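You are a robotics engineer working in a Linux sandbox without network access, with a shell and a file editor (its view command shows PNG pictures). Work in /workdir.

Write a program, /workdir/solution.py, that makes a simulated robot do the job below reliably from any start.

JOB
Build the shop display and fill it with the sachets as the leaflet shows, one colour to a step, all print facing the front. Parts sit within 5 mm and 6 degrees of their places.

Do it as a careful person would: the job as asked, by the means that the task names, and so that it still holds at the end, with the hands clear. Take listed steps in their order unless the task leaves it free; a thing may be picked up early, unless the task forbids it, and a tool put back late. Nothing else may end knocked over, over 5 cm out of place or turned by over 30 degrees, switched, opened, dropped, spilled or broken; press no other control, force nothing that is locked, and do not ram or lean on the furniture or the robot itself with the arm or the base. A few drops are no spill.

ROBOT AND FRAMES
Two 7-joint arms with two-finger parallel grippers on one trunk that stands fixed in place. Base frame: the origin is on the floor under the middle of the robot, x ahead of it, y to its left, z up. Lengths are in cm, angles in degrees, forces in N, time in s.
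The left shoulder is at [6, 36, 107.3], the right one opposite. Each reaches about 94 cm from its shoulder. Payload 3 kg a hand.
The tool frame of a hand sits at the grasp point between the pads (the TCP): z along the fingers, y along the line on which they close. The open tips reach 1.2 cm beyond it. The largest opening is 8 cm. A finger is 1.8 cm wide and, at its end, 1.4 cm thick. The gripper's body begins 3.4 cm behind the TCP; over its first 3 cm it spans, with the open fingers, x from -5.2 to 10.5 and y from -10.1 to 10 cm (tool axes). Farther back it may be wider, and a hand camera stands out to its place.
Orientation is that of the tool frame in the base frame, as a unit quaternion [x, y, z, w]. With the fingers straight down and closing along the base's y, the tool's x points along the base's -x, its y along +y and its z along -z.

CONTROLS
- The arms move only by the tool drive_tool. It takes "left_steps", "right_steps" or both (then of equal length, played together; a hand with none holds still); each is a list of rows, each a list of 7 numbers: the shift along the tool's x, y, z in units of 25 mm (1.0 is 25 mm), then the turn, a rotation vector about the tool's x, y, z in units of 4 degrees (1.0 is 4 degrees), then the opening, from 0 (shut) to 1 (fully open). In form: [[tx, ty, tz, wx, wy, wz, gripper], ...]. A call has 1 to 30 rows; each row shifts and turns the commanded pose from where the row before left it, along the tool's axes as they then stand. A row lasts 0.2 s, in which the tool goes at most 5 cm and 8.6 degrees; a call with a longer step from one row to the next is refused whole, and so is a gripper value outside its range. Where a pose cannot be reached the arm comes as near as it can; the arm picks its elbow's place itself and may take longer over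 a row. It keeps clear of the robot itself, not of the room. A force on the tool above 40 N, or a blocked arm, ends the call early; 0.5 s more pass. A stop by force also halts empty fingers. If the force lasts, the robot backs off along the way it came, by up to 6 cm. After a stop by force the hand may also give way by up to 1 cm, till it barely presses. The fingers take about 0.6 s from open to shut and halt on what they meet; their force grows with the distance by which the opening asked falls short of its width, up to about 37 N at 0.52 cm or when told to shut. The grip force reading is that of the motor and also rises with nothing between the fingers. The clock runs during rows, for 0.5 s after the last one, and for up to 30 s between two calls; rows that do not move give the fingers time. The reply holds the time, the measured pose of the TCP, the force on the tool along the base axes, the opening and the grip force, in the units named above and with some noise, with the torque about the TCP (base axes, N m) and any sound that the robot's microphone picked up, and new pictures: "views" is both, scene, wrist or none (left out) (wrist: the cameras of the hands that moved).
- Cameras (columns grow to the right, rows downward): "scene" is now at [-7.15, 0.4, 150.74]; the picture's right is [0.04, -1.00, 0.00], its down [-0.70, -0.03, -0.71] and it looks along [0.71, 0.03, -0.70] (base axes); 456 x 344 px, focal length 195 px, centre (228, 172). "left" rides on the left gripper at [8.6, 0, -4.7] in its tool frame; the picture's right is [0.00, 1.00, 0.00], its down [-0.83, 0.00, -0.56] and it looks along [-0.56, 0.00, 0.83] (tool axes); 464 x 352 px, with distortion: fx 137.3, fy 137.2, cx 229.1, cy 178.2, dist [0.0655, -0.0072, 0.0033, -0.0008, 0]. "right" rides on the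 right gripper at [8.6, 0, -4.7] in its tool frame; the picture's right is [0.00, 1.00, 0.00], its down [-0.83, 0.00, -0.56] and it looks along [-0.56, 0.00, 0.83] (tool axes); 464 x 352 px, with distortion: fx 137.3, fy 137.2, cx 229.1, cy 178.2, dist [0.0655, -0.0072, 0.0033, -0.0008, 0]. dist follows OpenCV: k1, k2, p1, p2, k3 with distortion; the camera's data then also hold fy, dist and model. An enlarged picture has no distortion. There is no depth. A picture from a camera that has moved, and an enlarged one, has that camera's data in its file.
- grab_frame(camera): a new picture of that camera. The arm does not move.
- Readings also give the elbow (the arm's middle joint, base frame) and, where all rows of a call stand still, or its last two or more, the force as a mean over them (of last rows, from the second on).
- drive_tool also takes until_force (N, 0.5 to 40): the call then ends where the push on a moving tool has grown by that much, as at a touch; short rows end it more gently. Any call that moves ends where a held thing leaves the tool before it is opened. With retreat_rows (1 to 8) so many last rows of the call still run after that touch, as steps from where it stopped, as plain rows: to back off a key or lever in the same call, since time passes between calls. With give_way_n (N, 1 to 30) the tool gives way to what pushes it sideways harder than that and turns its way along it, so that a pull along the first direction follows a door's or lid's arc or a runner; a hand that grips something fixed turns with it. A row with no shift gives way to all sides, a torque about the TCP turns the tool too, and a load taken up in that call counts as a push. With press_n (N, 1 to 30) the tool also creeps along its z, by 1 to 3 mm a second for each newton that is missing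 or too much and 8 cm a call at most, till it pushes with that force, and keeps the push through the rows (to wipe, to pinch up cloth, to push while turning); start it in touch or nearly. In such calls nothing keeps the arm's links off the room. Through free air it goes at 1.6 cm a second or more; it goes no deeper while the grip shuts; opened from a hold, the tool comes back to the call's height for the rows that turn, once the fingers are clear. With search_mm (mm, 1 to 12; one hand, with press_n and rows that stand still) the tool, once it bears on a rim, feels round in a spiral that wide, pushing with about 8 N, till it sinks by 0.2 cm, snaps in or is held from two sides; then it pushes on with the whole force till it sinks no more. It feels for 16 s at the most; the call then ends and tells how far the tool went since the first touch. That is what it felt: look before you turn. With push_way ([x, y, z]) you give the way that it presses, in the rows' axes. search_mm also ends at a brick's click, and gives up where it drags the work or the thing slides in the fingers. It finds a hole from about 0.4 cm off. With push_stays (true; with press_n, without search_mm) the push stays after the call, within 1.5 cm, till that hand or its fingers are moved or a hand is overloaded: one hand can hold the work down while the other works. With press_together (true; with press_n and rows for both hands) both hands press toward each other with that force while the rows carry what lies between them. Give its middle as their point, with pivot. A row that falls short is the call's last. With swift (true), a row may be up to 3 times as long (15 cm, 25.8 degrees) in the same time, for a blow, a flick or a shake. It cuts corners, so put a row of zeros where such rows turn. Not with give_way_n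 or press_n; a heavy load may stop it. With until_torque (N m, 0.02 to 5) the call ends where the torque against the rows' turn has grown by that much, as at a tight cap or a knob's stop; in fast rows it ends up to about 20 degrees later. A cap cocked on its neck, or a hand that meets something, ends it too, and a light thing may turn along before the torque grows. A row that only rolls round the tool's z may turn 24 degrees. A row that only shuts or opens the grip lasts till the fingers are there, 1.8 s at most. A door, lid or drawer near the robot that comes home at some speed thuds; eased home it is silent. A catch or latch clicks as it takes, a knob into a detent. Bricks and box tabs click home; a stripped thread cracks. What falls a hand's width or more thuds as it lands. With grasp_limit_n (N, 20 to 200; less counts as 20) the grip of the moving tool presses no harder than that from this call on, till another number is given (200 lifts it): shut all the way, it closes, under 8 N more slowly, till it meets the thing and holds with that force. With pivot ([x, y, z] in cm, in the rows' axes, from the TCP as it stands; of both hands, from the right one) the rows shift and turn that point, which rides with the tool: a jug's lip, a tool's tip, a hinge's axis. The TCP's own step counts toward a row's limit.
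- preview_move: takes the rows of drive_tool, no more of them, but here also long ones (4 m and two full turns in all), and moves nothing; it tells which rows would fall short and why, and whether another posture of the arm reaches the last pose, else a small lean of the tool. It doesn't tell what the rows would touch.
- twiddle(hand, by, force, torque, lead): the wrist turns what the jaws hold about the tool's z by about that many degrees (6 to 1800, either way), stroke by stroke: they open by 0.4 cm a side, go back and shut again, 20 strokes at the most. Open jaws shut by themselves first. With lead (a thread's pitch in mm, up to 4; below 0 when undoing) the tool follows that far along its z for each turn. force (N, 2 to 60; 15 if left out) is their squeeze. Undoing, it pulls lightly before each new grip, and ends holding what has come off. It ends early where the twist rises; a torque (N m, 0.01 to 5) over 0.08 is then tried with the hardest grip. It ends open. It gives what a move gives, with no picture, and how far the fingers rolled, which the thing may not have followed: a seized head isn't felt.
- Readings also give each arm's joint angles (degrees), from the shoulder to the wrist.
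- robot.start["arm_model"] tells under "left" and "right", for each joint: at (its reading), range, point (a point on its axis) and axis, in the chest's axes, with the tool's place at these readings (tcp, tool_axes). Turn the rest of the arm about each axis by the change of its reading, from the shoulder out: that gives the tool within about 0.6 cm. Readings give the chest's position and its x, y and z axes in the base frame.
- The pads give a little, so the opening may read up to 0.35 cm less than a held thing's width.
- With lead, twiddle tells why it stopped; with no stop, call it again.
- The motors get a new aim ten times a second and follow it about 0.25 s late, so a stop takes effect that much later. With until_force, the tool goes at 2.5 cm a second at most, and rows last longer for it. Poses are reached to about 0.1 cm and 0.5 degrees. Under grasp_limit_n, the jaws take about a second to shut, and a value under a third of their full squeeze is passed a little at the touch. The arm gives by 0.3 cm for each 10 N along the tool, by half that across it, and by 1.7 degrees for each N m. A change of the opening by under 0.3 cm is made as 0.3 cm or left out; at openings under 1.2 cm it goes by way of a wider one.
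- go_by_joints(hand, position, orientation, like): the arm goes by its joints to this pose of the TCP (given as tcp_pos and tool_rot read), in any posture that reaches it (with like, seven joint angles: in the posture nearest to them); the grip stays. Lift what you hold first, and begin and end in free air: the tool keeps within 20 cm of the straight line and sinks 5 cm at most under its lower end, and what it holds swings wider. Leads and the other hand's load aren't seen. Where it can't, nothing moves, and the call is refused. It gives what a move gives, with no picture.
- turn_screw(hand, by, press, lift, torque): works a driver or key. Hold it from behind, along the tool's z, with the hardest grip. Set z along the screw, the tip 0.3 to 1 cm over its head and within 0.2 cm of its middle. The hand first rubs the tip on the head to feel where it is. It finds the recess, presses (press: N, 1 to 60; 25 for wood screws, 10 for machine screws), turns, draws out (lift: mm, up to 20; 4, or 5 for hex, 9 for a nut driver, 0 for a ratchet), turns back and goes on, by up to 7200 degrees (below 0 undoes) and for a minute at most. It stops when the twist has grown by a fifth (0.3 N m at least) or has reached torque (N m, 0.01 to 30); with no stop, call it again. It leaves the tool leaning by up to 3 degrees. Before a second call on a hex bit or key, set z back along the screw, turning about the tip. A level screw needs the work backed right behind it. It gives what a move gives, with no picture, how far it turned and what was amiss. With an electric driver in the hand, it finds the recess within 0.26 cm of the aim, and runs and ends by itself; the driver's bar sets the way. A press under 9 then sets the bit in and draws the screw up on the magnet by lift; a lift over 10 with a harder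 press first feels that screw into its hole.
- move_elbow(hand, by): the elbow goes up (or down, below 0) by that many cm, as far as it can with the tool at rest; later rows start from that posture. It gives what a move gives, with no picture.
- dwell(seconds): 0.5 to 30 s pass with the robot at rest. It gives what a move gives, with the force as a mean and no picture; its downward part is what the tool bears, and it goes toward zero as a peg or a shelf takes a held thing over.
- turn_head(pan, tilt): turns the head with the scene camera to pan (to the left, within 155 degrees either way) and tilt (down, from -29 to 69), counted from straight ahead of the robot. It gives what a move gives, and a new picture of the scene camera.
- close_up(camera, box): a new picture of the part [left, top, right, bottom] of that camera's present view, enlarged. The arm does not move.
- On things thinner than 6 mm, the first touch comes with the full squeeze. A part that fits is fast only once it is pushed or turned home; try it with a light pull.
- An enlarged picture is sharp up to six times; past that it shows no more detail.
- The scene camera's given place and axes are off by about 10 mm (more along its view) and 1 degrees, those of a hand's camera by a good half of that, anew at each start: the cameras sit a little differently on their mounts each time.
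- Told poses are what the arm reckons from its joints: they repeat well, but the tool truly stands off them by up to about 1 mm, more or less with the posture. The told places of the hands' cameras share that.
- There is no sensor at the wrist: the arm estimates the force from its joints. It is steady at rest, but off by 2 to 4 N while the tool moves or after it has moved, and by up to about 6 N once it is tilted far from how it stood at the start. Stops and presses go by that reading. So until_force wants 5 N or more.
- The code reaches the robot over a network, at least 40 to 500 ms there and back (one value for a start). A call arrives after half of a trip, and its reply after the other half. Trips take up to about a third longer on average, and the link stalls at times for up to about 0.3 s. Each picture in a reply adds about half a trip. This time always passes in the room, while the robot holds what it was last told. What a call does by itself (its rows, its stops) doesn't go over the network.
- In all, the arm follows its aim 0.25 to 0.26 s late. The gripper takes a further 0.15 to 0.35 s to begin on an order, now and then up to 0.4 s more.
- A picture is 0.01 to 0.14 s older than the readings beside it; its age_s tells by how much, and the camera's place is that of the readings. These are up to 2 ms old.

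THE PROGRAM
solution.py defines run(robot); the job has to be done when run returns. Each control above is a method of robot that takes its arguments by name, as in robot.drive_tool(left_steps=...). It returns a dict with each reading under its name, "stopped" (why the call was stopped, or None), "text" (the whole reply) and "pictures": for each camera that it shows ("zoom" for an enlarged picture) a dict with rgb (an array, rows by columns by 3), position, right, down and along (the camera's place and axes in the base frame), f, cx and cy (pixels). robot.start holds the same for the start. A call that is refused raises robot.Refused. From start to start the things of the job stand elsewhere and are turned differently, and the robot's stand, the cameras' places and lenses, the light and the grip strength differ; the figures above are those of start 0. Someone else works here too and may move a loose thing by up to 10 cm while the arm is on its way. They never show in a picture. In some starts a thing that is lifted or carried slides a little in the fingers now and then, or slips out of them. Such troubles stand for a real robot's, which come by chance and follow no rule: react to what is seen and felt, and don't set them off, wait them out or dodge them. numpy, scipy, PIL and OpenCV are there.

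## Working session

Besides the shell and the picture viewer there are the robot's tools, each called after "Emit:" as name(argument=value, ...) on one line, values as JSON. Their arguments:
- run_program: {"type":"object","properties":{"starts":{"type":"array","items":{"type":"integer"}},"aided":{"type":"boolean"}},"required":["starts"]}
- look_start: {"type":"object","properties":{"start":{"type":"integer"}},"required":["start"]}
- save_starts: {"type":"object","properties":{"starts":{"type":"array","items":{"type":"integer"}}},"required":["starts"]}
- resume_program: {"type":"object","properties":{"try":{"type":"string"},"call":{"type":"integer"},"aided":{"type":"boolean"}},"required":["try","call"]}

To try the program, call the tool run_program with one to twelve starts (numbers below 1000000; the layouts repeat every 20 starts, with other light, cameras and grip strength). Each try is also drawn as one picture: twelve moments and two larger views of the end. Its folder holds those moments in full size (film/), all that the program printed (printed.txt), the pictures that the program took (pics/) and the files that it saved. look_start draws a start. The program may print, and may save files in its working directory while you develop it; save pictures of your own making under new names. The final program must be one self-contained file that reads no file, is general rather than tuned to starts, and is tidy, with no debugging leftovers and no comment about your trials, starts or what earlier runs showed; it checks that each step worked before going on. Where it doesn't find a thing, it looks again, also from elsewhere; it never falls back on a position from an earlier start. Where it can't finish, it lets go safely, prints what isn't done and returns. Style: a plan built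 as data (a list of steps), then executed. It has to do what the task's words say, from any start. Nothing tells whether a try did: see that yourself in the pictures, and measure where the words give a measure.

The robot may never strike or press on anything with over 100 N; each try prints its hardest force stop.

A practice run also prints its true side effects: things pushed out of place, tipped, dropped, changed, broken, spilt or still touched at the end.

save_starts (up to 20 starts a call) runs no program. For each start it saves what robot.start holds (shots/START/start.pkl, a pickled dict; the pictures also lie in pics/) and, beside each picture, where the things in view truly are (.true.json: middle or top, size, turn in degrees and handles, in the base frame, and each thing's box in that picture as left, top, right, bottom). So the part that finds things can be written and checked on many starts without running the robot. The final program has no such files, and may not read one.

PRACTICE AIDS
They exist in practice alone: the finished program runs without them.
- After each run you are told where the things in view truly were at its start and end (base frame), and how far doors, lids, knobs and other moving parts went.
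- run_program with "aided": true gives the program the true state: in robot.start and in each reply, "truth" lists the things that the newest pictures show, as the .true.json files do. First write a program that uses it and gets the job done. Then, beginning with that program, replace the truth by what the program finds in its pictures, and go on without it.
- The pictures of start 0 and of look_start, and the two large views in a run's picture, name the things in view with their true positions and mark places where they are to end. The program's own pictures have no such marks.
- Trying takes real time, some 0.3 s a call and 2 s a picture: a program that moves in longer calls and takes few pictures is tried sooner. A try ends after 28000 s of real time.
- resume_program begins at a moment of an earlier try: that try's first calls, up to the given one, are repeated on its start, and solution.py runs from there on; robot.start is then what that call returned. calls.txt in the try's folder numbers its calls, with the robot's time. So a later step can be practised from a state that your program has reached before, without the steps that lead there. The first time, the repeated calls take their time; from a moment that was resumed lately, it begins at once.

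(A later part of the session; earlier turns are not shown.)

```bash
cd /workdir && cat src/a_model.py src/c_robot.py
```

```text
"""Builds the stepped shop display from its leaflet and fills it with the sachets.

Every thing is modelled as a few coloured boxes. The model is fitted to the edges in the
pictures before each grip, before each insertion and after each release.
Lengths are in cm, angles in degrees, poses are 4 x 4 matrices in the robot's base frame.
"""
import itertools

import cv2
import numpy as np
from numpy.linalg import inv as inverse
from scipy.ndimage import gaussian_filter1d, maximum_filter1d
from scipy.optimize import linear_sum_assignment
from scipy.spatial import KDTree
from scipy.spatial.transform import Rotation

# ---------------------------------------------------------------------------- poses


def shift(x=0.0, y=0.0, z=0.0):
    pose = np.eye(4)
    pose[:3, 3] = x, y, z
    return pose


def turn(x=0.0, y=0.0, z=0.0):
    """A turn given as a rotation vector in degrees."""
    pose = np.eye(4)
    pose[:3, :3] = cv2.Rodrigues(np.radians([x, y, z]))[0]
    return pose


def carry(pose, points):
    return np.asarray(points, float) @ pose[:3, :3].T + pose[:3, 3]


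def turn_of(pose):
    return Rotation.from_matrix(pose[:3, :3]).as_rotvec(degrees=True)


def yaw_of(pose):
    return np.degrees(np.arctan2(pose[1, 0] - pose[0, 1], pose[0, 0] + pose[1, 1]))


def gap(a, b, point=(0, 0, 0)):
    """Distance (at a point of the frame) and angle between two poses."""
    return (np.linalg.norm(carry(a, point) - carry(b, point)),
            np.linalg.norm(turn_of(inverse(a) @ b)))


def unit(vectors):
    return vectors / (np.linalg.norm(vectors, axis=-1, keepdims=True) + 1e-9)


def frame_at(point, y_axis, z_axis):
    pose = shift(*point)
    pose[:3, :3] = np.c_[np.cross(y_axis, z_axis), y_axis, z_axis]
    return pose


def leaning(angle):
    """A plate leaning toward the front in its slot."""
    return shift(z=1) @ turn(y=-angle) @ shift(z=-1)


# ---------------------------------------------------------------------------- the kit

TABLE = 72.0
FLOOR = 0.6  # a tray's top and the bottom of every slot, over the table
COLOURS = {
    "table": (135, 138, 133), "wood": (124, 88, 61), "tray": (68, 54, 45), "slot": (40, 27, 18),
    "ply": (162, 135, 91), "kraft": (203, 158, 98), "banner": (48, 105, 66),
    "green": (60, 150, 65), "red": (210, 48, 60), "yellow": (245, 215, 50),
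    "blue": (48, 88, 195), "orange": (255, 135, 40), "white": (250, 250, 245),
    "black": (58, 60, 68), "pad": (12, 12, 12), "robot": (140, 140, 140),
}
CARRIERS = ("base", "rack", "tray")
STEPS = [(-5.87 + 3.0 * k, 2.0 + 1.6 * k) for k in range(5)]  # notch in the display: x, height
SIDE_X, SIDE_Y = 1.5, 9.8
POCKET_Y = 4.7
TAG_X, TAG_Y = -10.1, 5.0
HEADER_X, HEADER_Z = 9.0, 7.4
TONGUE = 2.0  # the header's foot hangs this far under its shoulders, between the sides
RACK = [(3.6 * row, side * POCKET_Y) for row in range(-2, 3) for side in (1, -1)]
RACK_SIDES = [(1.3, -13.6), (1.3, -18.0)]
RACK_HEADER = (15.3, -1.3)
TRAY_TAGS = [(-12.17, 5.5), (-12.17, -5.5)]
STEP_COLOURS = ("green", "red", "yellow", "blue", "orange")  # from the front, as on the leaflet
MOUTHS = {  # how far over its place a part meets each rim that it has to pass
    "side": (1.4,), "rail": (1.8,), "sachet": (2.2,), "header": (5.4, 3.4, 2.0), "tag": (1.4,),
}
FLAT = np.array([1, 1, 0, 0, 0, 2.5])  # the play of a thing that slides on the table
SEATED = {  # the play of a part in its slot
    "side": (0.06, 0.02, 0.02, 1.5, 0.05, 0.1), "rail": (0.04, 0.1, 0.03, 0.1, 0.8, 0.15),
    "sachet": (0.03, 0.08, 0.02, 0.1, 2.5, 0.2), "header": (0.03, 0.15, 0.02, 0.05, 1.5, 0.1),
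    "tag": (0.04, 0.07, 0.02, 0.1, 2.0, 0.2),
}


def box(x, y, z, colour):
    """A box from three ranges; a single number stands for a range of plus and minus that."""
    ranges = [(-r, r) if np.isscalar(r) else sorted(r) for r in (x, y, z)]
    return np.array(ranges, float).T, colour


def around(middle, half=0.0005):
    """A range; by default only as thick as a print."""
    return middle - half, middle + half


def side_boxes():
    outline = []
    for x, height in STEPS:
        x -= SIDE_X
        outline += [(x - 0.54, height + 1.8), (x + 0.54, height), (x + 1.47, height + 1.8)]
    x = HEADER_X - SIDE_X
    outline += [(x - 0.25, 12.8), (x + 0.25, HEADER_Z + TONGUE), (9.0, 12.8)]
    starts = [-9.0] + [end for end, _ in outline]
    return [box((start, end), 0.3, (0, top), "ply") for start, (end, top) in zip(starts, outline)]


def boxes_of(kind, colour):
    """The boxes of a thing; its frame is at the middle of its foot, with the front toward -x."""
    both = (1, -1)
    if kind == "base":
        return ([box(11.75, 11.8, (0, 2), "wood")]
                + [box(around(SIDE_X, 9.08), around(s * SIDE_Y, 0.4), around(2), "slot") for s in both]
                + [box(around(TAG_X, 0.27), around(s * TAG_Y, 3.58), around(2), "slot") for s in both])
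    if kind == "rack":
        return ([box((-9.08, 19.75), (-19.7, 10.1), (0, FLOOR), "tray")]
                + [box(around(x, 1.08), 9.35, (FLOOR, 2.6), "tray") for x, _ in RACK[::2]]
                + [box(around(x, 9.45), around(y, 0.9), (FLOOR, 2.0), "tray") for x, y in RACK_SIDES]
                + [box(around(RACK_HEADER[0], 0.8), around(RACK_HEADER[1], 10.6), (FLOOR, 2.6), "tray")])
    if kind == "tray":
        return ([box(14.5, 12.5, (0, FLOOR), "tray")]
                + [box(around(x, 0.7), around(y, 3.97), (FLOOR, 1.8), "tray") for x, y in TRAY_TAGS])
    if kind == "side":
        return side_boxes()
    if kind == "rail":
        return ([box(1.1, 9.4, (0, 2.8), "wood"), box(0.49, 10.7, (0, 2.8), "wood")]
                + [box(0.27, around(s * POCKET_Y, 4.22), around(2.8), "slot") for s in both])
    if kind == "sachet":
        return [box(0.05, 4.1, (0, 10.42), "kraft"), box(around(-0.05), 4.1, (7.82, 10.14), colour)]
    if kind == "header":
        return [box(0.2, 9.38, (0, TONGUE), "kraft"), box(0.2, 10.7, (TONGUE, 18), "kraft"),
                box(around(-0.2), 10.25, (12.5, 17.5), "banner")]
    return [box(0.2, 3.5, (0, 4.2), colour)]


class Thing:
    """A rigid thing made of boxes, with sample points along the edges of these."""

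    def __init__(self, kind, pose=None, colour=None, boxes=None):
        self.kind, self.pose = kind, pose
        self.dress(colour, boxes)

    def dress(self, colour, boxes=None):
        boxes = boxes or boxes_of(self.kind, colour)
        self.colour = colour
        self.boxes = np.array([limits for limits, _ in boxes])
        self.colours = np.array([COLOURS[name] for _, name in boxes], float)
        self.low, self.high = self.boxes[:, 0].min(0), self.boxes[:, 1].max(0)
        self.middle = (self.low + self.high) / 2
        self.radius = np.linalg.norm(self.high - self.low) / 2
        self.corners = np.array([c for limits in self.boxes for c in itertools.product(*limits.T)])
        if self.kind != "obstacle":
            self.points, self.axes = self.edge_samples()

    def edge_samples(self):
        samples = []
        for limits, axis in itertools.product(self.boxes, range(3)):
            size = limits[1] - limits[0]
            if size[axis] < 0.35:
                continue
            count = int(np.clip(3.2 * np.sqrt(size[axis]), 2, 16))
            places = [limits[:, k] if size[k] > 0.02 else [limits[:, k].mean()] for k in range(3)]
            places[axis] = limits[0, axis] + size[axis] * (np.arange(count) + 0.75) / (count + 0.5)
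            samples += [(*point, axis) for point in itertools.product(*places)]
        samples = np.unique(np.round(samples, 3), axis=0)
        return samples[:, :3], samples[:, 3].astype(int)

    @property
    def centre(self):
        return carry(self.pose, self.middle)

    def flips(self):
        """The half turns about its middle that leave a part's outline as it is, after no turn at all."""
        turns = [(0, 0, 0)] + ([] if self.kind == "side" else list(180 * np.eye(3)))
        return [shift(*self.middle) @ turn(*each) @ shift(*-self.middle) for each in turns]

    def __str__(self):
        return f"{self.colour} {self.kind}" if self.colour else self.kind


def outline(*things):
    return np.concatenate([carry(t.pose, list(itertools.product(*zip(t.low, t.high)))) for t in things])


def clearance(a, b):
    """How far apart two things are at least; below 0 they overlap."""
    apart = np.linalg.norm(a.centre - b.centre) - a.radius - b.radius
    if apart > 3:
        return apart
    first, second = a.pose[:3, :3].T, b.pose[:3, :3].T
    crossed = np.cross(first[:, None], second[None]).reshape(9, 3)
    axes = np.r_[first, second, unit(crossed[np.linalg.norm(crossed, axis=1) > 0.01])]
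    middles = [carry(t.pose, t.boxes.mean(1)) @ axes.T for t in (a, b)]
    halves = [(t.boxes[:, 1] - t.boxes[:, 0]) / 2 @ np.abs(axes @ t.pose[:3, :3]).T for t in (a, b)]
    return (np.abs(middles[0][:, None] - middles[1]) - halves[0][:, None] - halves[1]).max(2).min()


def room(thing, others):
    """The least clearance of a thing from the table and from other things."""
    over_table = carry(thing.pose, thing.corners)[:, 2].min() - TABLE
    return min([over_table] + [clearance(thing, o) for o in others if o is not thing and o.pose is not None])


# ---------------------------------------------------------------------------- the robot

DOWN = turn(y=180)  # fingers down, closing along y, the camera on the near side
OPEN = 8.0
TIP = 1.25


class Trouble(Exception):
    """A step did not work out and has to be tried anew."""


class Lost(Trouble):
    """A part is no longer where it was thought to be."""

    def __init__(self, part, how):
        super().__init__(f"the {part} {how}")
        self.part = part


def hand_boxes(opening, margin=0.0):
    half = opening / 2
    boxes = [box(2.3, 10.1, (-5.5, -3.4), "robot"), box(3.15, 10.4, (-12.0, -5.5), "robot"),
             box((-5.2, -2.5), 2.6, (-10.5, -4.8), "robot"), box((3.0, 7.5), 0.8, (-10.5, -6.2), "robot"),
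             box((7.2, 10.8), 1.6, (-7.5, -3.8), "robot"), box(5.0, 5.0, (-27.0, -10.5), "robot")]
    for side in (1, -1):
        boxes += [box(0.9, (side * half, side * (half + 1.45)), (-0.9, TIP), "robot"),
                  box(1.0, (side * (half + 0.6), side * (half + 2.0)), (-2.1, -0.9), "robot"),
                  box(1.05, (side * (half + 0.6), side * (half + 2.6)), (-3.4, -2.1), "robot")]
    return [(limits + [[-margin], [margin]], colour) for limits, colour in boxes]


def hand_at(pose, opening, margin=0.0):
    """The hand as a thing; with a margin, as what it may hide from a camera."""
    return Thing("obstacle", pose, boxes=hand_boxes(opening, margin))


def fingertips(pose, opening):
    """The sharp edges of the rubber pads, as the hand's own camera sees them."""
    half = opening / 2
    tips = Thing("fingertips", pose, boxes=[
        box(0.86, (side * (half + inner), side * (half + outer)), (back, 1.06), colour) for side in (1, -1)
        for inner, outer, back, colour in ((0.25, 1.0, -0.5, "pad"), (1.0, 1.4, -1.5, "robot"))])
    keep = (np.abs(np.abs(tips.points[:, 1]) - half - 0.7) < 0.35) & (tips.points[:, 2] > -0.55)
    tips.points, tips.axes = np.repeat(tips.points[keep], 3, axis=0), np.repeat(tips.axes[keep], 3)
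    return tips


def limb(start, end, radius):
    along = unit(end - start)
    pose = frame_at(start, unit(np.cross(along, (0.01, 0.02, 1))), along)
    return Thing("obstacle", pose, boxes=[box(radius, radius, (-radius, np.linalg.norm(end - start)), "robot")])


def lean_of(pose):
    """The angle of a tool's fingers from straight down."""
    return np.degrees(np.arccos(np.clip(-pose[2, 2], -1, 1)))


class Arm:
    """One arm: its readings, its commanded pose, and moves given as poses in the base frame."""

    def __init__(self, robot, name):
        self.robot, self.name = robot, name
        self.side = 1 if name == "left" else -1
        start = robot.start
        self.shoulder = np.add(start["chest position"], start["arm_model"][name]["point"][0])
        self.held = self.in_hand = None
        self.read(start)
        self.aim, self.opening = self.pose, OPEN
        picture = start["pictures"][name]
        self.camera = inverse(self.pose) @ Shot(picture, name, {}, []).told

    def read(self, reply):
        pose = shift(*reply[f"{self.name}_tcp_pos"])
        pose[:3, :3] = Rotation.from_quat(reply[f"{self.name}_tool_rot"]).as_matrix()
        self.stands_at(pose)
        self.width = reply[f"{self.name}_width"]
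        self.force = np.array(reply[f"{self.name}_wrist_force"])
        self.joints = np.array(reply[f"{self.name}_joint angles"])
        self.elbow = np.array(reply[f"{self.name}_elbow"])

    def stands_at(self, pose):
        self.pose = pose
        if self.held:
            self.held.pose = pose @ self.in_hand

    def outline(self):
        wrist = carry(self.pose, (0, 0, -20.7))
        return [hand_at(self.pose, self.width, 0.25), limb(self.shoulder, self.elbow, 8), limb(self.elbow, wrist, 8)]

    def bearing(self, pose):
        x, y, _ = carry(pose, (0, 0, -20.7)) - self.shoulder
        return np.degrees(np.arctan2(y, x))

    def split(self, pose):
        """A tool pose as its lean and its yaw, the yaw counted the way the last joint can go."""
        upright = pose @ DOWN
        middle = self.bearing(pose) - 45 * self.side
        yaw = (yaw_of(upright) - middle + 180) % 360 - 180 + middle
        return turn_of(upright @ turn(z=-yaw)), yaw

    def stretch(self, pose):
        """The distance from the shoulder to the wrist that a tool pose takes; 71.9 is the most."""
        x, y, z = carry(inverse(pose), self.shoulder)
        return np.hypot(np.hypot(x, y) - 8.8, z + 20.7)

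    def strain(self, pose):
        """How near a tool pose is to the limits of the arm; from 1 on it is taken as out of reach."""
        bearing, lean = self.bearing(pose), lean_of(pose)
        twist = abs(self.split(pose)[1] - bearing + 45 * self.side)
        inward = -(turn(z=-bearing) @ pose)[0, 2]
        return max(abs(self.stretch(pose) - 47.5) / 23, (twist + 0.5 * lean) / 155, lean / 105, inward / 0.85)

    def drawn_in(self, pose, stretch=68.0):
        """The nearest pose with the same orientation that the arm reaches with ease."""
        while self.stretch(pose) > stretch:
            pose = shift(*carry(turn(z=self.bearing(pose)), (-0.5, 0, 0))) @ pose
        while self.stretch(pose) < 24:
            pose = shift(0.5) @ pose
        return pose

    def viewing(self, target, yaw, slant, distance, lean=0.0):
        """The tool pose at which the hand's camera sees a point from a distance, slanting from straight above."""
        eye = carry(shift(*target) @ turn(z=yaw) @ turn(y=-slant), (0, 0, distance))
        tool = turn(z=yaw) @ turn(y=-lean) @ DOWN
        return shift(*eye - (tool @ self.camera)[:3, 3]) @ tool

    def between(self, start, end, step, angle=8.0):
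        """Poses from start (left out) to end, at most a step and an angle apart."""
        (lean0, yaw0), (lean1, yaw1) = self.split(start), self.split(end)
        way = end[:3, 3] - start[:3, 3]
        turning = abs(yaw1 - yaw0) + np.linalg.norm(lean1 - lean0)
        count = int(np.ceil(max(np.linalg.norm(way) / step, turning / angle, 1)))
        return [shift(*start[:3, 3] + part * way) @ turn(*lean0 + part * (lean1 - lean0))
                @ turn(z=yaw0 + part * (yaw1 - yaw0)) @ DOWN for part in np.arange(1, count + 1) / count]

    def path(self, poses, step, angle=8.0):
        return [pose for start, end in zip([self.aim] + poses, poses) for pose in self.between(start, end, step, angle)]

    def rows(self, poses):
        moves = [inverse(start) @ end for start, end in zip([self.aim] + poses, poses)]
        return [[*map(float, move[:3, 3] / 2.5), *map(float, turn_of(move) / 4), float(self.opening / OPEN)]
                for move in moves]

    def can_follow(self, poses):
        reply = self.robot.preview_move(**{f"{self.name}_steps": self.rows(self.path(poses, 20, 30))[:30]})
        dlog("preview", {k: v for k, v in reply.items() if k not in ("text", "truth", "pictures", "stopped")})  #D
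        return not reply.get(f"{self.name} hand would fall short")

    def move(self, *poses, step=3.0, angle=8.0, **options):
        """Drives through poses in straight lines. Returns whether nothing stopped the tool."""
        path = self.path(list(poses), step, angle)
        for first in range(0, len(path), 30):
            part = path[first:first + 30]
            reply = self.robot.drive_tool(**{f"{self.name}_steps": self.rows(part)}, **options)
            self.read(reply)
            dmove(self, part[-1], reply, options)  #D
            ended = reply["stopped"] or any("out of reach" in key for key in reply)
            self.aim = self.pose if ended else part[-1]
            if self.held and (self.width < 0.1 or "left the tool" in (reply["stopped"] or "")):
                part, self.held = self.held, None
                raise Lost(part, "slipped out of the fingers")
            if ended:
                return not reply["stopped"]
        return True

    def glide(self, *poses, step=3.0):
        """Moves through free air, and makes sure that the tool has arrived."""
        for _ in range(3):
            if not self.move(*poses, poses[-1], step=step):
                raise Trouble(f"the {self.name} hand met something on its way")
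            distance, angle = gap(self.pose, self.aim)
            if distance < 0.25 and angle < 1.0:
                self.aim = shift(*0.3 * (self.pose[:3, 3] - self.aim[:3, 3])) @ self.aim
                return
            self.aim, poses = self.pose, poses[-1:]
            if distance > 2:
                break
        if distance > 0.6 or angle > 2.5:
            raise Trouble(f"the {self.name} hand does not reach its place")

    def set_opening(self, opening, **options):
        self.opening = opening
        self.move(self.aim, self.aim, **options)

    def wound_up(self):
        """Whether the elbow has strayed far from its place over the line from shoulder to wrist."""
        return abs(self.joints[0] + self.side * self.bearing(self.pose)) > 70 or abs(self.joints[2]) > 65

    def swing_to(self, pose):
        """Goes to a pose in free air by the joints, and ends with the elbow up."""
        facing = -self.side * self.bearing(pose)
        self.read(self.robot.go_by_joints(hand=self.name, position=pose[:3, 3].tolist(), like=[facing, 0, 0, 125, 0, 55, facing],
                                          orientation=Rotation.from_matrix(pose[:3, :3]).as_quat().tolist()))
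        self.aim = self.pose
        dlog("unwound", self.name, self.joints)  #D


class Cameras:
    """Takes enlarged pictures of given places, and keeps what is known of the cameras' mounts."""

    def __init__(self, robot, arms):
        self.robot, self.arms = robot, arms
        self.mounts = {name: np.eye(4) for name in ("scene", "left", "right")}
        self.lenses = dict(robot.start["pictures"])

    def turn_head(self, pan, tilt):
        self.lenses["scene"] = self.robot.turn_head(pan=pan, tilt=tilt)["pictures"]["scene"]

    def shoot(self, camera, points, margin=2.0):
        """A picture that holds the points with a margin round them, as far as the camera sees them."""
        lens, arm = self.lenses[camera], self.arms.get(camera)
        pose = arm.pose @ arm.camera if arm else Shot(lens, camera, self.mounts, []).pose
        points = (np.reshape(points, (-1, 1, 3)) + margin * np.r_[np.eye(3), -np.eye(3)]).reshape(-1, 3)
        local = carry(inverse(pose), points)
        local = np.c_[np.clip(local[:, :2] / np.maximum(local[:, 2:], 0.5), (-1.4, -1.1), (1.4, 1.1)), np.ones(len(local))]
        matrix = np.array([[lens["f"], 0, lens["cx"]], [0, lens.get("fy", lens["f"]), lens["cy"]], [0, 0, 1]])
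        pixels = cv2.projectPoints(local, np.zeros(3), np.zeros(3), matrix, np.array(lens.get("dist", np.zeros(5))))[0][:, 0]
        full = np.array(lens["rgb"].shape[1::-1])
        half = full * np.clip((np.ptp(pixels, axis=0) / full).max(), 1 / 6, 0.8) / 2
        middle = np.clip((pixels.min(0) + pixels.max(0)) / 2, half, full - half)
        picture = self.robot.close_up(camera=camera, box=[int(v) for v in np.r_[middle - half, middle + half]])
        shot = Shot(picture["pictures"]["zoom"], camera, self.mounts, [])
        if arm:
            arm.stands_at(shot.told @ inverse(arm.camera))
        shot.robot_parts = [part for each in self.arms.values() for part in each.outline()]
        dshot(shot, picture)  #D
        return shot
```

```bash
cd /workdir && cat src/e_bench.py src/f_finder.py src/h_plan.py
```

```text
# ---------------------------------------------------------------------------- the workplace


class Workplace:
    """What is known of the things on the table, and how the hands get about among them."""

    def __init__(self, robot):
        self.robot = robot
        self.arms = self.left, self.right = Arm(robot, "left"), Arm(robot, "right")
        self.cameras = Cameras(robot, {arm.name: arm for arm in self.arms})
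        self.carriers = self.base, self.rack, self.tray = [Thing(kind) for kind in CARRIERS]
        self.header = Thing("header")
        self.sides = [Thing("side") for _ in RACK_SIDES]
        self.rails = [Thing("rail") for _ in STEPS]
        self.sachets = [Thing("sachet", colour="kraft") for _ in RACK]
        self.tags = [Thing("tag", colour=colour) for colour in ("white", "black")]
        self.parts = self.sides + self.rails + self.sachets + [self.header] + self.tags
        self.scene = self.carriers + self.parts
        places = zip(self.sides + self.sachets + [self.header], RACK_SIDES + RACK + [RACK_HEADER])
        self.holders = {part: (self.rack, shift(x, y, FLOOR)) for part, (x, y) in places}
        self.holders.update({tag: (self.tray, shift(x, y, FLOOR)) for tag, (x, y) in zip(self.tags, TRAY_TAGS)})
        self.seats = dict(self.holders)  # the parts that sit in a slot: their carrier and place on it
        self.built = {}  # the part at each place of the display
        self.lost = {}  # the last known pose of each part that has to be searched for
        self.homes = {}  # where each carrier stood before it was slid
        self.keep_out = []
        djob(self)  #D

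    def other(self, arm):
        return self.right if arm is self.left else self.left

    def group(self, carrier):
        """A carrier with the parts that sit in it."""
        return [carrier] + [part for part, (where, _) in self.seats.items() if where is carrier]

    def goal(self, place):
        """The pose that a part is to have, going by where the parts that carry it stand."""
        kind, *where = place
        if kind == "side":
            return self.base.pose @ shift(SIDE_X, where[0] * SIDE_Y, FLOOR)
        if kind == "tag":
            return self.base.pose @ shift(TAG_X, where[0] * TAG_Y, FLOOR)
        on_base = inverse(self.base.pose)
        if kind == "sachet":
            x, y, _ = carry(on_base @ self.built["rail", where[0]].pose, (0, 0, 2.8))
            return self.base.pose @ shift(x, y + where[1] * POCKET_Y, 2 * FLOOR + STEPS[where[0]][1])
        x, z = STEPS[where[0]] if kind == "rail" else (HEADER_X, HEADER_Z)
        mouths = [carry(on_base @ self.built["side", s].pose, (x - SIDE_X, 0, z + MOUTHS[kind][0])) for s in (1, -1)]
        x, y, _ = np.mean(mouths, axis=0)
        return self.base.pose @ shift(x, y, FLOOR + z)

    def path_room(self, arm, poses, opening=None):
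        """The least clearance of the hand and its load over some tool poses."""
        other = self.other(arm)
        others = [t for t in self.scene if t is not arm.held] + self.keep_out + other.outline()[:1]
        hand = hand_at(arm.pose, max(arm.width, arm.opening) if opening is None else opening)
        least = np.inf
        for pose in poses:
            hand.pose = pose
            least = min(least, room(hand, others))
            if arm.held:
                arm.held.pose = pose @ arm.in_hand
                least = min(least, room(arm.held, others))
            if least < 0:
                break
        arm.stands_at(arm.pose)
        return least

    def jaw_room(self, part, pose, opening):
        """How far all other parts are from being between the fingers."""
        jaws = Thing("obstacle", pose, boxes=[box(0.9, opening / 2, (-3.4, TIP), "robot")])
        return room(jaws, [other for other in self.parts if other is not part])

    def route(self, arm, target, then=()):
        """The lowest free way to a target that the arm can follow: up, straight across or round the front, and down."""
        lowest, detours = max(arm.aim[2, 3], target[2, 3]), [0, 4, 12]
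        for cost, detour in itertools.product(np.arange(0, 48, 1.5), tuple(detours)):
            height = lowest + cost - 1.5 * detour
            if detour not in detours or height < lowest:
                continue
            over = [arm.drawn_in(shift(z=height - pose[2, 3]) @ pose, 71.3) for pose in (arm.aim, target)]
            if detour:
                over[1:1] = [shift(min(over[0][0, 3], over[1][0, 3]) - detour - pose[0, 3]) @ pose for pose in over]
            across = over[:1] + [pose for pair in zip(over, over[1:]) for pose in arm.between(*pair, 2.0, 10.0)]
            ends = [self.path_room(arm, [pose]) for pose in (over[0], over[-1])]
            if min(ends) > 0.4 and self.path_room(arm, across[1:-1]) > min(1.5, 2 * min(ends)):
                if arm.can_follow([*over, target, *then]):
                    return [*over, target]
                detours.remove(detour)
        return None

    def travel(self, arm, target):
        route = self.route(arm, target)
        if not route and not self.other(arm).held:
            self.park(self.other(arm))
            route = self.route(arm, target)
        if not route:
            raise Trouble(f"the {arm.name} hand finds no way")
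        arm.glide(*route, step=2.5 if arm.held else 3.0)

    def hover(self, arm, target):
        """Goes to a pose in free air, or as near to it as reach and room allow."""
        other = self.other(arm)
        if not other.held and clearance(hand_at(arm.drawn_in(target), OPEN), hand_at(other.pose, OPEN)) < 2:
            self.park(other)
        for rise in range(30):
            pose = arm.drawn_in(shift(z=rise) @ target)
            if self.path_room(arm, [pose]) > 2:
                break
        if gap(arm.pose, pose)[0] > 1.5 or gap(arm.pose, pose)[1] > 5:
            self.travel(arm, pose)

    def park(self, arm):
        """Takes a hand aside, and its arm back to an easy posture."""
        place = shift(52, 62 * arm.side, 104) @ DOWN
        if gap(arm.pose, place)[0] > 1.5:
            route = self.route(arm, place)
            if route:
                arm.glide(*route)
            else:
                arm.move(shift(-5, 0, max(TABLE + 40 - arm.aim[2, 3], 0)) @ arm.aim, until_force=15)
        if arm.wound_up() or gap(arm.pose, place)[0] > 1.5:
            arm.swing_to(place)

    def view(self, arm, *aspect):
        arm.opening = OPEN
        self.hover(arm, arm.viewing(*aspect))

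    def watch(self, arm, busy):
        """Sets a free hand's camera beside the display, well clear of the other hand at work in a given pose."""
        for yaw, distance in ((52, 38), (55, 42), (60, 46), (68, 50), (75, 56)):
            aspect = carry(self.base.pose, (0, 0, 9)), -yaw * arm.side, 60, distance, 20
            hand = hand_at(arm.viewing(*aspect), OPEN)
            if all(clearance(hand, hand_at(shift(z=z) @ busy, OPEN)) > 5 for z in (0, 8)):
                break
        dlog("watch", yaw, distance)  #D
        self.view(arm, *aspect)


# ---------------------------------------------------------------------------- finding things


class Finder(Workplace):
    """Finds the things at the start, and again whenever one of them is not where it was."""

    def overview(self):
        return self.cameras.shoot("scene", [(x, y, TABLE) for x in (42, 100) for y in (-58, 62)])

    def find_carrier(self, carrier, shot):
        """Finds the base, the rack or the tray, with what it carries, in a wide picture."""
        parts = self.group(carrier)[1:]
        boxes = boxes_of(carrier.kind, None)[:1 if carrier is self.rack else None]
        boxes += [(limits + self.seats[part][1][:3, 3], colour) for part in parts
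                  if part is self.header or carrier is self.base for limits, colour in boxes_of(part.kind, part.colour)]
        lies = [shift(z=TABLE) @ turn(z=yaw) for yaw in range(-16, 17, 4)]
        whole = Thing(carrier.kind, boxes=boxes)
        x, y, _ = sweep(shot, whole, [], lies, ((45, 95), (-50, 55)), 1.0)[0][:3, 3]
        carrier.pose = sweep(shot, whole, [], lies, (around(x, 3), around(y, 3)), 0.5)[0]
        for part in parts:
            part.pose = carrier.pose @ self.seats[part][1]
        self.refit([shot], carrier, 1.0)

    def refit(self, shots, carrier, reach=0.0):
        """Fits a carrier and its parts anew. Returns how well the pictures bear that out."""
        group = self.group(carrier)
        if reach:
            seek(shots, Play(group, 0.6 * reach * FLAT), self.scene, 2 * reach)
        plays = [Play(group, 0.4 * FLAT)] + [Play([part], SEATED[part.kind]) for part in group[1:]]
        fit(shots, group, plays, self.scene, (0.35, 0.15, 0.08))
        return support(shots, carrier, self.scene)

    def follow(self, shots, carrier):
        """Fits a carrier ever more widely round its known place, and keeps the best. Returns whether it is there."""
        group, results = self.group(carrier), []
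        before = [thing.pose for thing in group]
        for reach in (0.0, 1.0, 3.0):
            results.append((self.refit(shots, carrier, reach), [thing.pose for thing in group]))
            for thing, pose in zip(group, before):
                thing.pose = pose
            if results[-1][0] > 0.72:
                break
        rating, poses = max(results, key=lambda result: result[0])
        dlog("follow", carrier, [round(r, 2) for r, _ in results], ps(inverse(before[0]) @ poses[0]), dtruth(carrier))  #D
        if rating > 0.55:
            for thing, pose in zip(group, poses):
                thing.pose = pose
        return rating > 0.55

    def locate(self, arm, carrier):
        """Makes sure of where a carrier stands; if it is not there, searches the table for it."""
        for attempt in range(4):
            self.view(arm, carrier.centre, yaw_of(carrier.pose) - 15 * attempt * arm.side, 35, 36, 10)
            found = self.follow([self.cameras.shoot(arm.name, outline(*self.group(carrier)), 3)], carrier)
            dsnap("locate")  #D
            if found:
                return
            for each in self.arms:
                self.park(each)
            self.find_carrier(carrier, self.overview())
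        raise Trouble(f"the {carrier} is not to be found")

    def survey(self):
        """Finds the three carriers with the head's camera."""
        for arm in self.arms:
            self.park(arm)
        self.cameras.turn_head(0, 45)
        wide, shots = self.overview(), []
        for carrier in self.carriers:
            self.find_carrier(carrier, wide)
            shots.append(self.cameras.shoot("scene", outline(*self.group(carrier)), 3))
            self.refit(shots[-1:], carrier, 1.0)
        plays = [Play(self.group(carrier), 4 * FLAT) for carrier in self.carriers]
        plays.append(MountPlay(self.cameras.mounts, "scene", (1.2, 1.2, 2.5, 1.2, 1.2, 1.2)))
        fit(shots, [*self.carriers, self.header, *self.sides], plays, self.scene, (0.8, 0.4, 0.2, 0.1))
        leaflet = Thing("obstacle", shift(*self.tray.pose[:3, 3]), boxes=[box((19, 30), 28, (0, 26), "white")])
        self.keep_out = [leaflet]
        dlog("survey", ps(self.cameras.mounts["scene"]), [(ps(c.pose), round(support(shots, c, self.scene), 2)) for c in self.carriers])  #D
        dsnap("survey")  #D

    def calibrate(self, hand):
        """Looks at the base from several sides, to learn how a hand's camera sits on its mount."""
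        arm, shots, plays = self.cameras.arms[hand], [], []
        self.park(self.other(arm))
        self.cameras.mounts[hand] = np.eye(4)
        mount = MountPlay(self.cameras.mounts, hand, [0.6] * 3 + [0.7] * 3)
        for yaw, slant, distance, lean in ((-20, 35, 34, 10), (40, 30, 32, 0), (100, 30, 32, 0), (52, 55, 42, 25)):
            self.view(arm, carry(self.base.pose, (-2, 0, 2)), -yaw * arm.side, slant, distance, lean)
            shots.append(self.cameras.shoot(hand, outline(self.base), 1.0 if shots else 3.0))
            shots[-1].subject = self.base
            plays.append(ShotPlay(shots[-1:], [0.06] * 3 + [0.08] * 3))
            if len(shots) == 1 and arm is self.left:
                seek(shots, Play([self.base], (1.5, 1.5, 0.3, 0, 0, 2)), self.scene, 4)
                self.base.pose[2, 3] = TABLE
            fit(shots, [self.base], [Play([self.base], FLAT), mount], self.scene, (0.8, 0.4, 0.2, 0.08))
        close = self.cameras.shoot(hand, outline(fingertips(arm.pose, OPEN)), 0.7)
        close.subject, close.robot_parts = fingertips(arm.pose, OPEN), []
        plays += [Play([self.base], FLAT), mount]
        fit(shots + [close], [self.base, close.subject], plays, self.scene, (0.3, 0.15, 0.08, 0.05))
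        dlog("calib", arm.name, ps(self.cameras.mounts[arm.name]), ps(self.base.pose), [round(support([s], self.base, self.scene), 2) for s in shots], support([close], close.subject, []), dtruth(self.base))  #D
        dsnap("calib")  #D
        if min(support([shot], self.base, self.scene) for shot in shots) < 0.5:
            self.park(arm)
            self.find_carrier(self.base, self.overview())
            raise Trouble(f"the {hand} camera does not show the base where it was expected")

    def calibrate_head(self):
        """Sets the head camera's mount by the base, and moves what it has found along with it."""
        self.park(self.left)
        shot = self.cameras.shoot("scene", outline(self.base), 5)
        known = self.base.pose
        seek([shot], Play([self.base], 1.5 * FLAT), self.scene, 4)
        fit([shot], [self.base], [Play([self.base], FLAT)], self.scene)
        correction = known @ inverse(self.base.pose)
        self.cameras.mounts["scene"] = inverse(shot.told) @ correction @ shot.pose
        for thing in self.scene + self.keep_out:
            if thing.pose is not None:
                thing.pose = correction @ thing.pose

    def colour_at(self, shots, part, points):
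        """The colour that the pictures show at some points of a part."""
        things = [part] + [t for t in self.scene if t is not part and t.pose is not None]
        values = []
        for shot in shots:
            pixels = shot.project(carry(part.pose, points))[0]
            free = shot.shows(pixels) & (cast(shot.pose[:3, 3], shot.rays(pixels), things + shot.robot_parts)[1] == 0)
            values += list(shot.read(pixels[None])[0][free])
        if len(values) < 10:
            raise Trouble(f"the colour of a {part.kind} is hidden")
        return np.median(values, axis=0)

    def sort_colours(self, shots, parts, points, names):
        """Gives each of some parts the one of the named colours that suits it best."""
        seen = np.array([self.colour_at(shots, part, points) for part in parts])
        wanted = features([COLOURS[name] for name in names])
        costs = (((seen - seen.mean(0))[:, None] - (wanted - wanted.mean(0))) ** 2).sum(2)
        for part, number in zip(parts, linear_sum_assignment(costs)[1]):
            part.dress(names[number])

    def read_rack(self):
        """Finds the rack precisely, and the colour of each sachet."""
        shots = []
        self.locate(self.right, self.rack)
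        for y, slant in ((4, 42), (-12, 32)):
            self.view(self.right, carry(self.rack.pose, (0, y, 10)), yaw_of(self.rack.pose), slant, 30, 5)
            shots.append(self.cameras.shoot("right", outline(*self.group(self.rack)), 1.5))
        if not self.follow(shots, self.rack):
            raise Trouble("the rack is not where it was")
        band = [(-0.06, y, z) for y in np.linspace(-3.8, 3.8, 15) for z in (8.2, 8.5, 9.0, 9.9)]
        self.sort_colours(shots, self.sachets, band, STEP_COLOURS * 2)
        self.refit(shots, self.rack)
        dlog("rack", ps(self.rack.pose), [s.colour for s in self.sachets], [round(support(shots, p, self.scene), 2) for p in self.group(self.rack)])  #D
        dsnap("rack")  #D

    def read_tray(self):
        """Finds the tray precisely, the rails on it and which tag is which."""
        shots = []
        self.locate(self.left, self.tray)
        for y in (9, -7):
            self.view(self.left, carry(self.tray.pose, (0, y, 2)), yaw_of(self.tray.pose), 25, 34)
            area = carry(self.tray.pose, list(itertools.product((-22, 16), (-16, 20), [1])))
            shots.append(self.cameras.shoot("left", area))
        if not self.follow(shots, self.tray):
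            raise Trouble("the tray is not where it was")
        face = [(-0.2, y, z) for y in np.linspace(-3, 3, 13) for z in (3.3, 3.6, 3.9)]
        self.sort_colours(shots, self.tags, face, ("white", "black"))
        x, y, _ = self.tray.pose[:3, 3]
        lies = [shift(z=TABLE + FLOOR) @ turn(z=yaw_of(self.tray.pose) + 90 + yaw) for yaw in range(-21, 22, 3)]
        poses = sweep(shots[0], self.rails[0], self.scene, lies, (around(x + 2, 6), around(y, 14)), 0.4, len(self.rails))
        for rail, pose in zip(self.rails, poses):
            rail.pose = pose
        for rail in self.rails:
            seek(shots, Play([rail], (0.2, 0.5, 0, 0, 0, 1.5)), self.scene, 1.2)
        fit(shots, self.rails, [Play([rail], 0.4 * FLAT) for rail in self.rails], self.scene)
        dlog("tray", ps(self.tray.pose), [t.colour for t in self.tags], [round(support(shots, p, self.scene), 2) for p in self.rails + self.tags])  #D
        dsnap("tray")  #D
        for rail in [rail for rail in self.rails if support(shots, rail, self.scene) < 0.65]:
            self.lost[rail], rail.pose = self.tray.pose, None

    def front_views(self, arm):
        """Pictures of the display from the front left and the front right."""
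        self.park(self.other(arm))
        shots = []
        for yaw in (35, -25):
            self.view(arm, carry(self.base.pose, (0, 0, 10)), yaw_of(self.base.pose) - yaw * arm.side, 52, 36, 15)
            shots.append(self.cameras.shoot(arm.name, np.r_[outline(self.base), carry(self.base.pose, [(6, 0, 24)])]))
        return shots

    def ring(self, arm, centre, height):
        """Pictures of a place on the table from all round above it."""
        arm.opening, shots = OPEN, []
        tool = turn(y=-8) @ DOWN
        for x, y in ((-20, -9), (-10, -14), (-3, -5), (-3, 5), (-10, 14), (-20, 9), (-12, 0)):
            self.hover(arm, shift(*centre + (x, y, height) - (tool @ arm.camera)[:3, 3]) @ tool)
            shots.append(self.cameras.shoot(arm.name, [centre + (0, 0, 4)], 18))
        return shots

    def settle(self, shots, part, pose):
        """Fits a loose part from a first guess. Returns the evidence that is not owed to a twin, and the pose."""
        part.pose = pose
        fit(shots[::2], [part], [Play([part], (1, 1, 1, 6, 6, 6), pose @ shift(*part.middle))], self.scene, (0.5, 0.25, 0.1))
        others = [thing for thing in self.scene if thing is not part and thing.pose is not None]
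        twins = [other for other in others if other.kind == part.kind and clearance(other, part) < 1]
        if any(gap(twin.pose, part.pose @ flip)[0] < 0.7 and gap(twin.pose, part.pose @ flip)[1] < 16
               for twin in twins for flip in part.flips()):
            return -np.inf, part.pose
        owed = sum(evidence(shots, twin, others) - evidence(shots, twin, self.scene) for twin in twins)
        return evidence(shots, part, self.scene) - max(owed, 0), part.pose

    def search(self, part):
        """Searches for a part round its last known place, in whatever way it may lie."""
        last = self.lost[part]
        x, y, z = carry(last, part.middle)
        for ahead, aside, height in ((0, 0, 34), (0, 0, 42), (-16, 0, 36), (0, 20, 36), (0, -20, 36), (16, 0, 36)):
            centre = np.array([x + ahead, y + aside, TABLE])
            arm = self.left if centre[1] > 3 else self.right
            self.park(self.other(arm))
            shots = self.ring(arm, centre, max(height, min(z + part.radius - TABLE + 6, 42)))
            for carrier in self.carriers:
                if np.linalg.norm(carrier.centre - centre) < 26:
                    self.follow(shots[::3], carrier)
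            guesses = poses_in_cloud(unexplained(edge_cloud(shots, centre), self.scene), part) + [last]
            if part in self.holders:
                guesses.append(self.holders[part][0].pose @ self.holders[part][1])
            _, pose = max((self.settle(shots, part, guess) for guess in guesses), key=lambda each: each[0])
            rating, part.pose = max((self.settle(shots, part, pose @ flip) for flip in part.flips()), key=lambda each: each[0])
            dlog("search", part, rating, support(shots, part, self.scene), ps(part.pose), dtruth(part))  #D
            dsnap("ring", part=self.scene.index(part), centre=centre)  #D
            if rating > 45 and support(shots, part, self.scene) > 0.62:
                del self.lost[part]
                if part in self.holders and self.sits_at(part, self.holders[part][0].pose @ self.holders[part][1]):
                    self.seats[part] = self.holders[part]
                return
            part.pose = None
        raise Trouble(f"the {part} is not to be found")

    @staticmethod
    def sits_at(part, seat):
        """Whether a part is home in a slot; a rail may be so either way round."""
        if part.kind == "rail" and part.pose[:3, 0] @ seat[:3, 0] < 0:
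            part.pose = part.pose @ turn(z=180)
        distance, angle = gap(part.pose, seat, (0, 0, 1))
        return distance < 0.4 and angle < (11 if part.kind in ("sachet", "side") else 6) and abs(
            part.pose[2, 0 if part.kind == "side" else 1]) < 0.03


# ---------------------------------------------------------------------------- the plan

HANDS = {1: "left", -1: "right"}
PLAN = [
    ("find the base, the rack and the tray", Builder.survey, ()),
    ("calibrate the left camera", Builder.calibrate, ("left",)),
    ("calibrate the head camera", Builder.calibrate_head, ()),
    ("find the rails and the tags", Builder.read_tray, ()),
    ("calibrate the right camera", Builder.calibrate, ("right",)),
    ("tell the sachets' colours", Builder.read_rack, ()),
    ("draw the base within reach", Builder.draw_base_near, ()),
    *[(f"set in the {HANDS[side]} side", Builder.install, (("side", side),)) for side in HANDS],
    *[(f"set in rail {step + 1}", Builder.install, (("rail", step),)) for step in range(len(STEPS))],
    *[each for step, colour in enumerate(STEP_COLOURS) for each in (
        (f"set in the left {colour} sachet", Builder.install, (("sachet", step, 1), colour)),
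        (f"set in the right {colour} sachet", Builder.install, (("sachet", step, -1), colour)),
        (f"straighten the {colour} sachets", Builder.straighten, (step,)))],
    ("draw the header within reach", Builder.draw_rack_near, ()),
    ("set in the header", Builder.install, (("header",),)),
    ("slide the rack back", Builder.slide_back, ("rack",)),
    ("set in the price tag", Builder.install, (("tag", 1), "black")),
    ("set in the steeping tag", Builder.install, (("tag", -1), "white")),
    ("take the hands clear", Builder.clear_hands, ()),
]


def run(robot):
    builder = Builder(robot)
    for number, (_, action, arguments) in enumerate(PLAN):
        if dskip(number): continue  #D
        if not builder.carry_out(action, arguments):
            builder.lost.clear()
            builder.carry_out(Builder.put_down, ())
            print("Not done:", PLAN[number][0]); return  #D
            print("Not done:", "; ".join(name for name, _, _ in PLAN[number:]))
            return
    print("The display is built and filled.")
```

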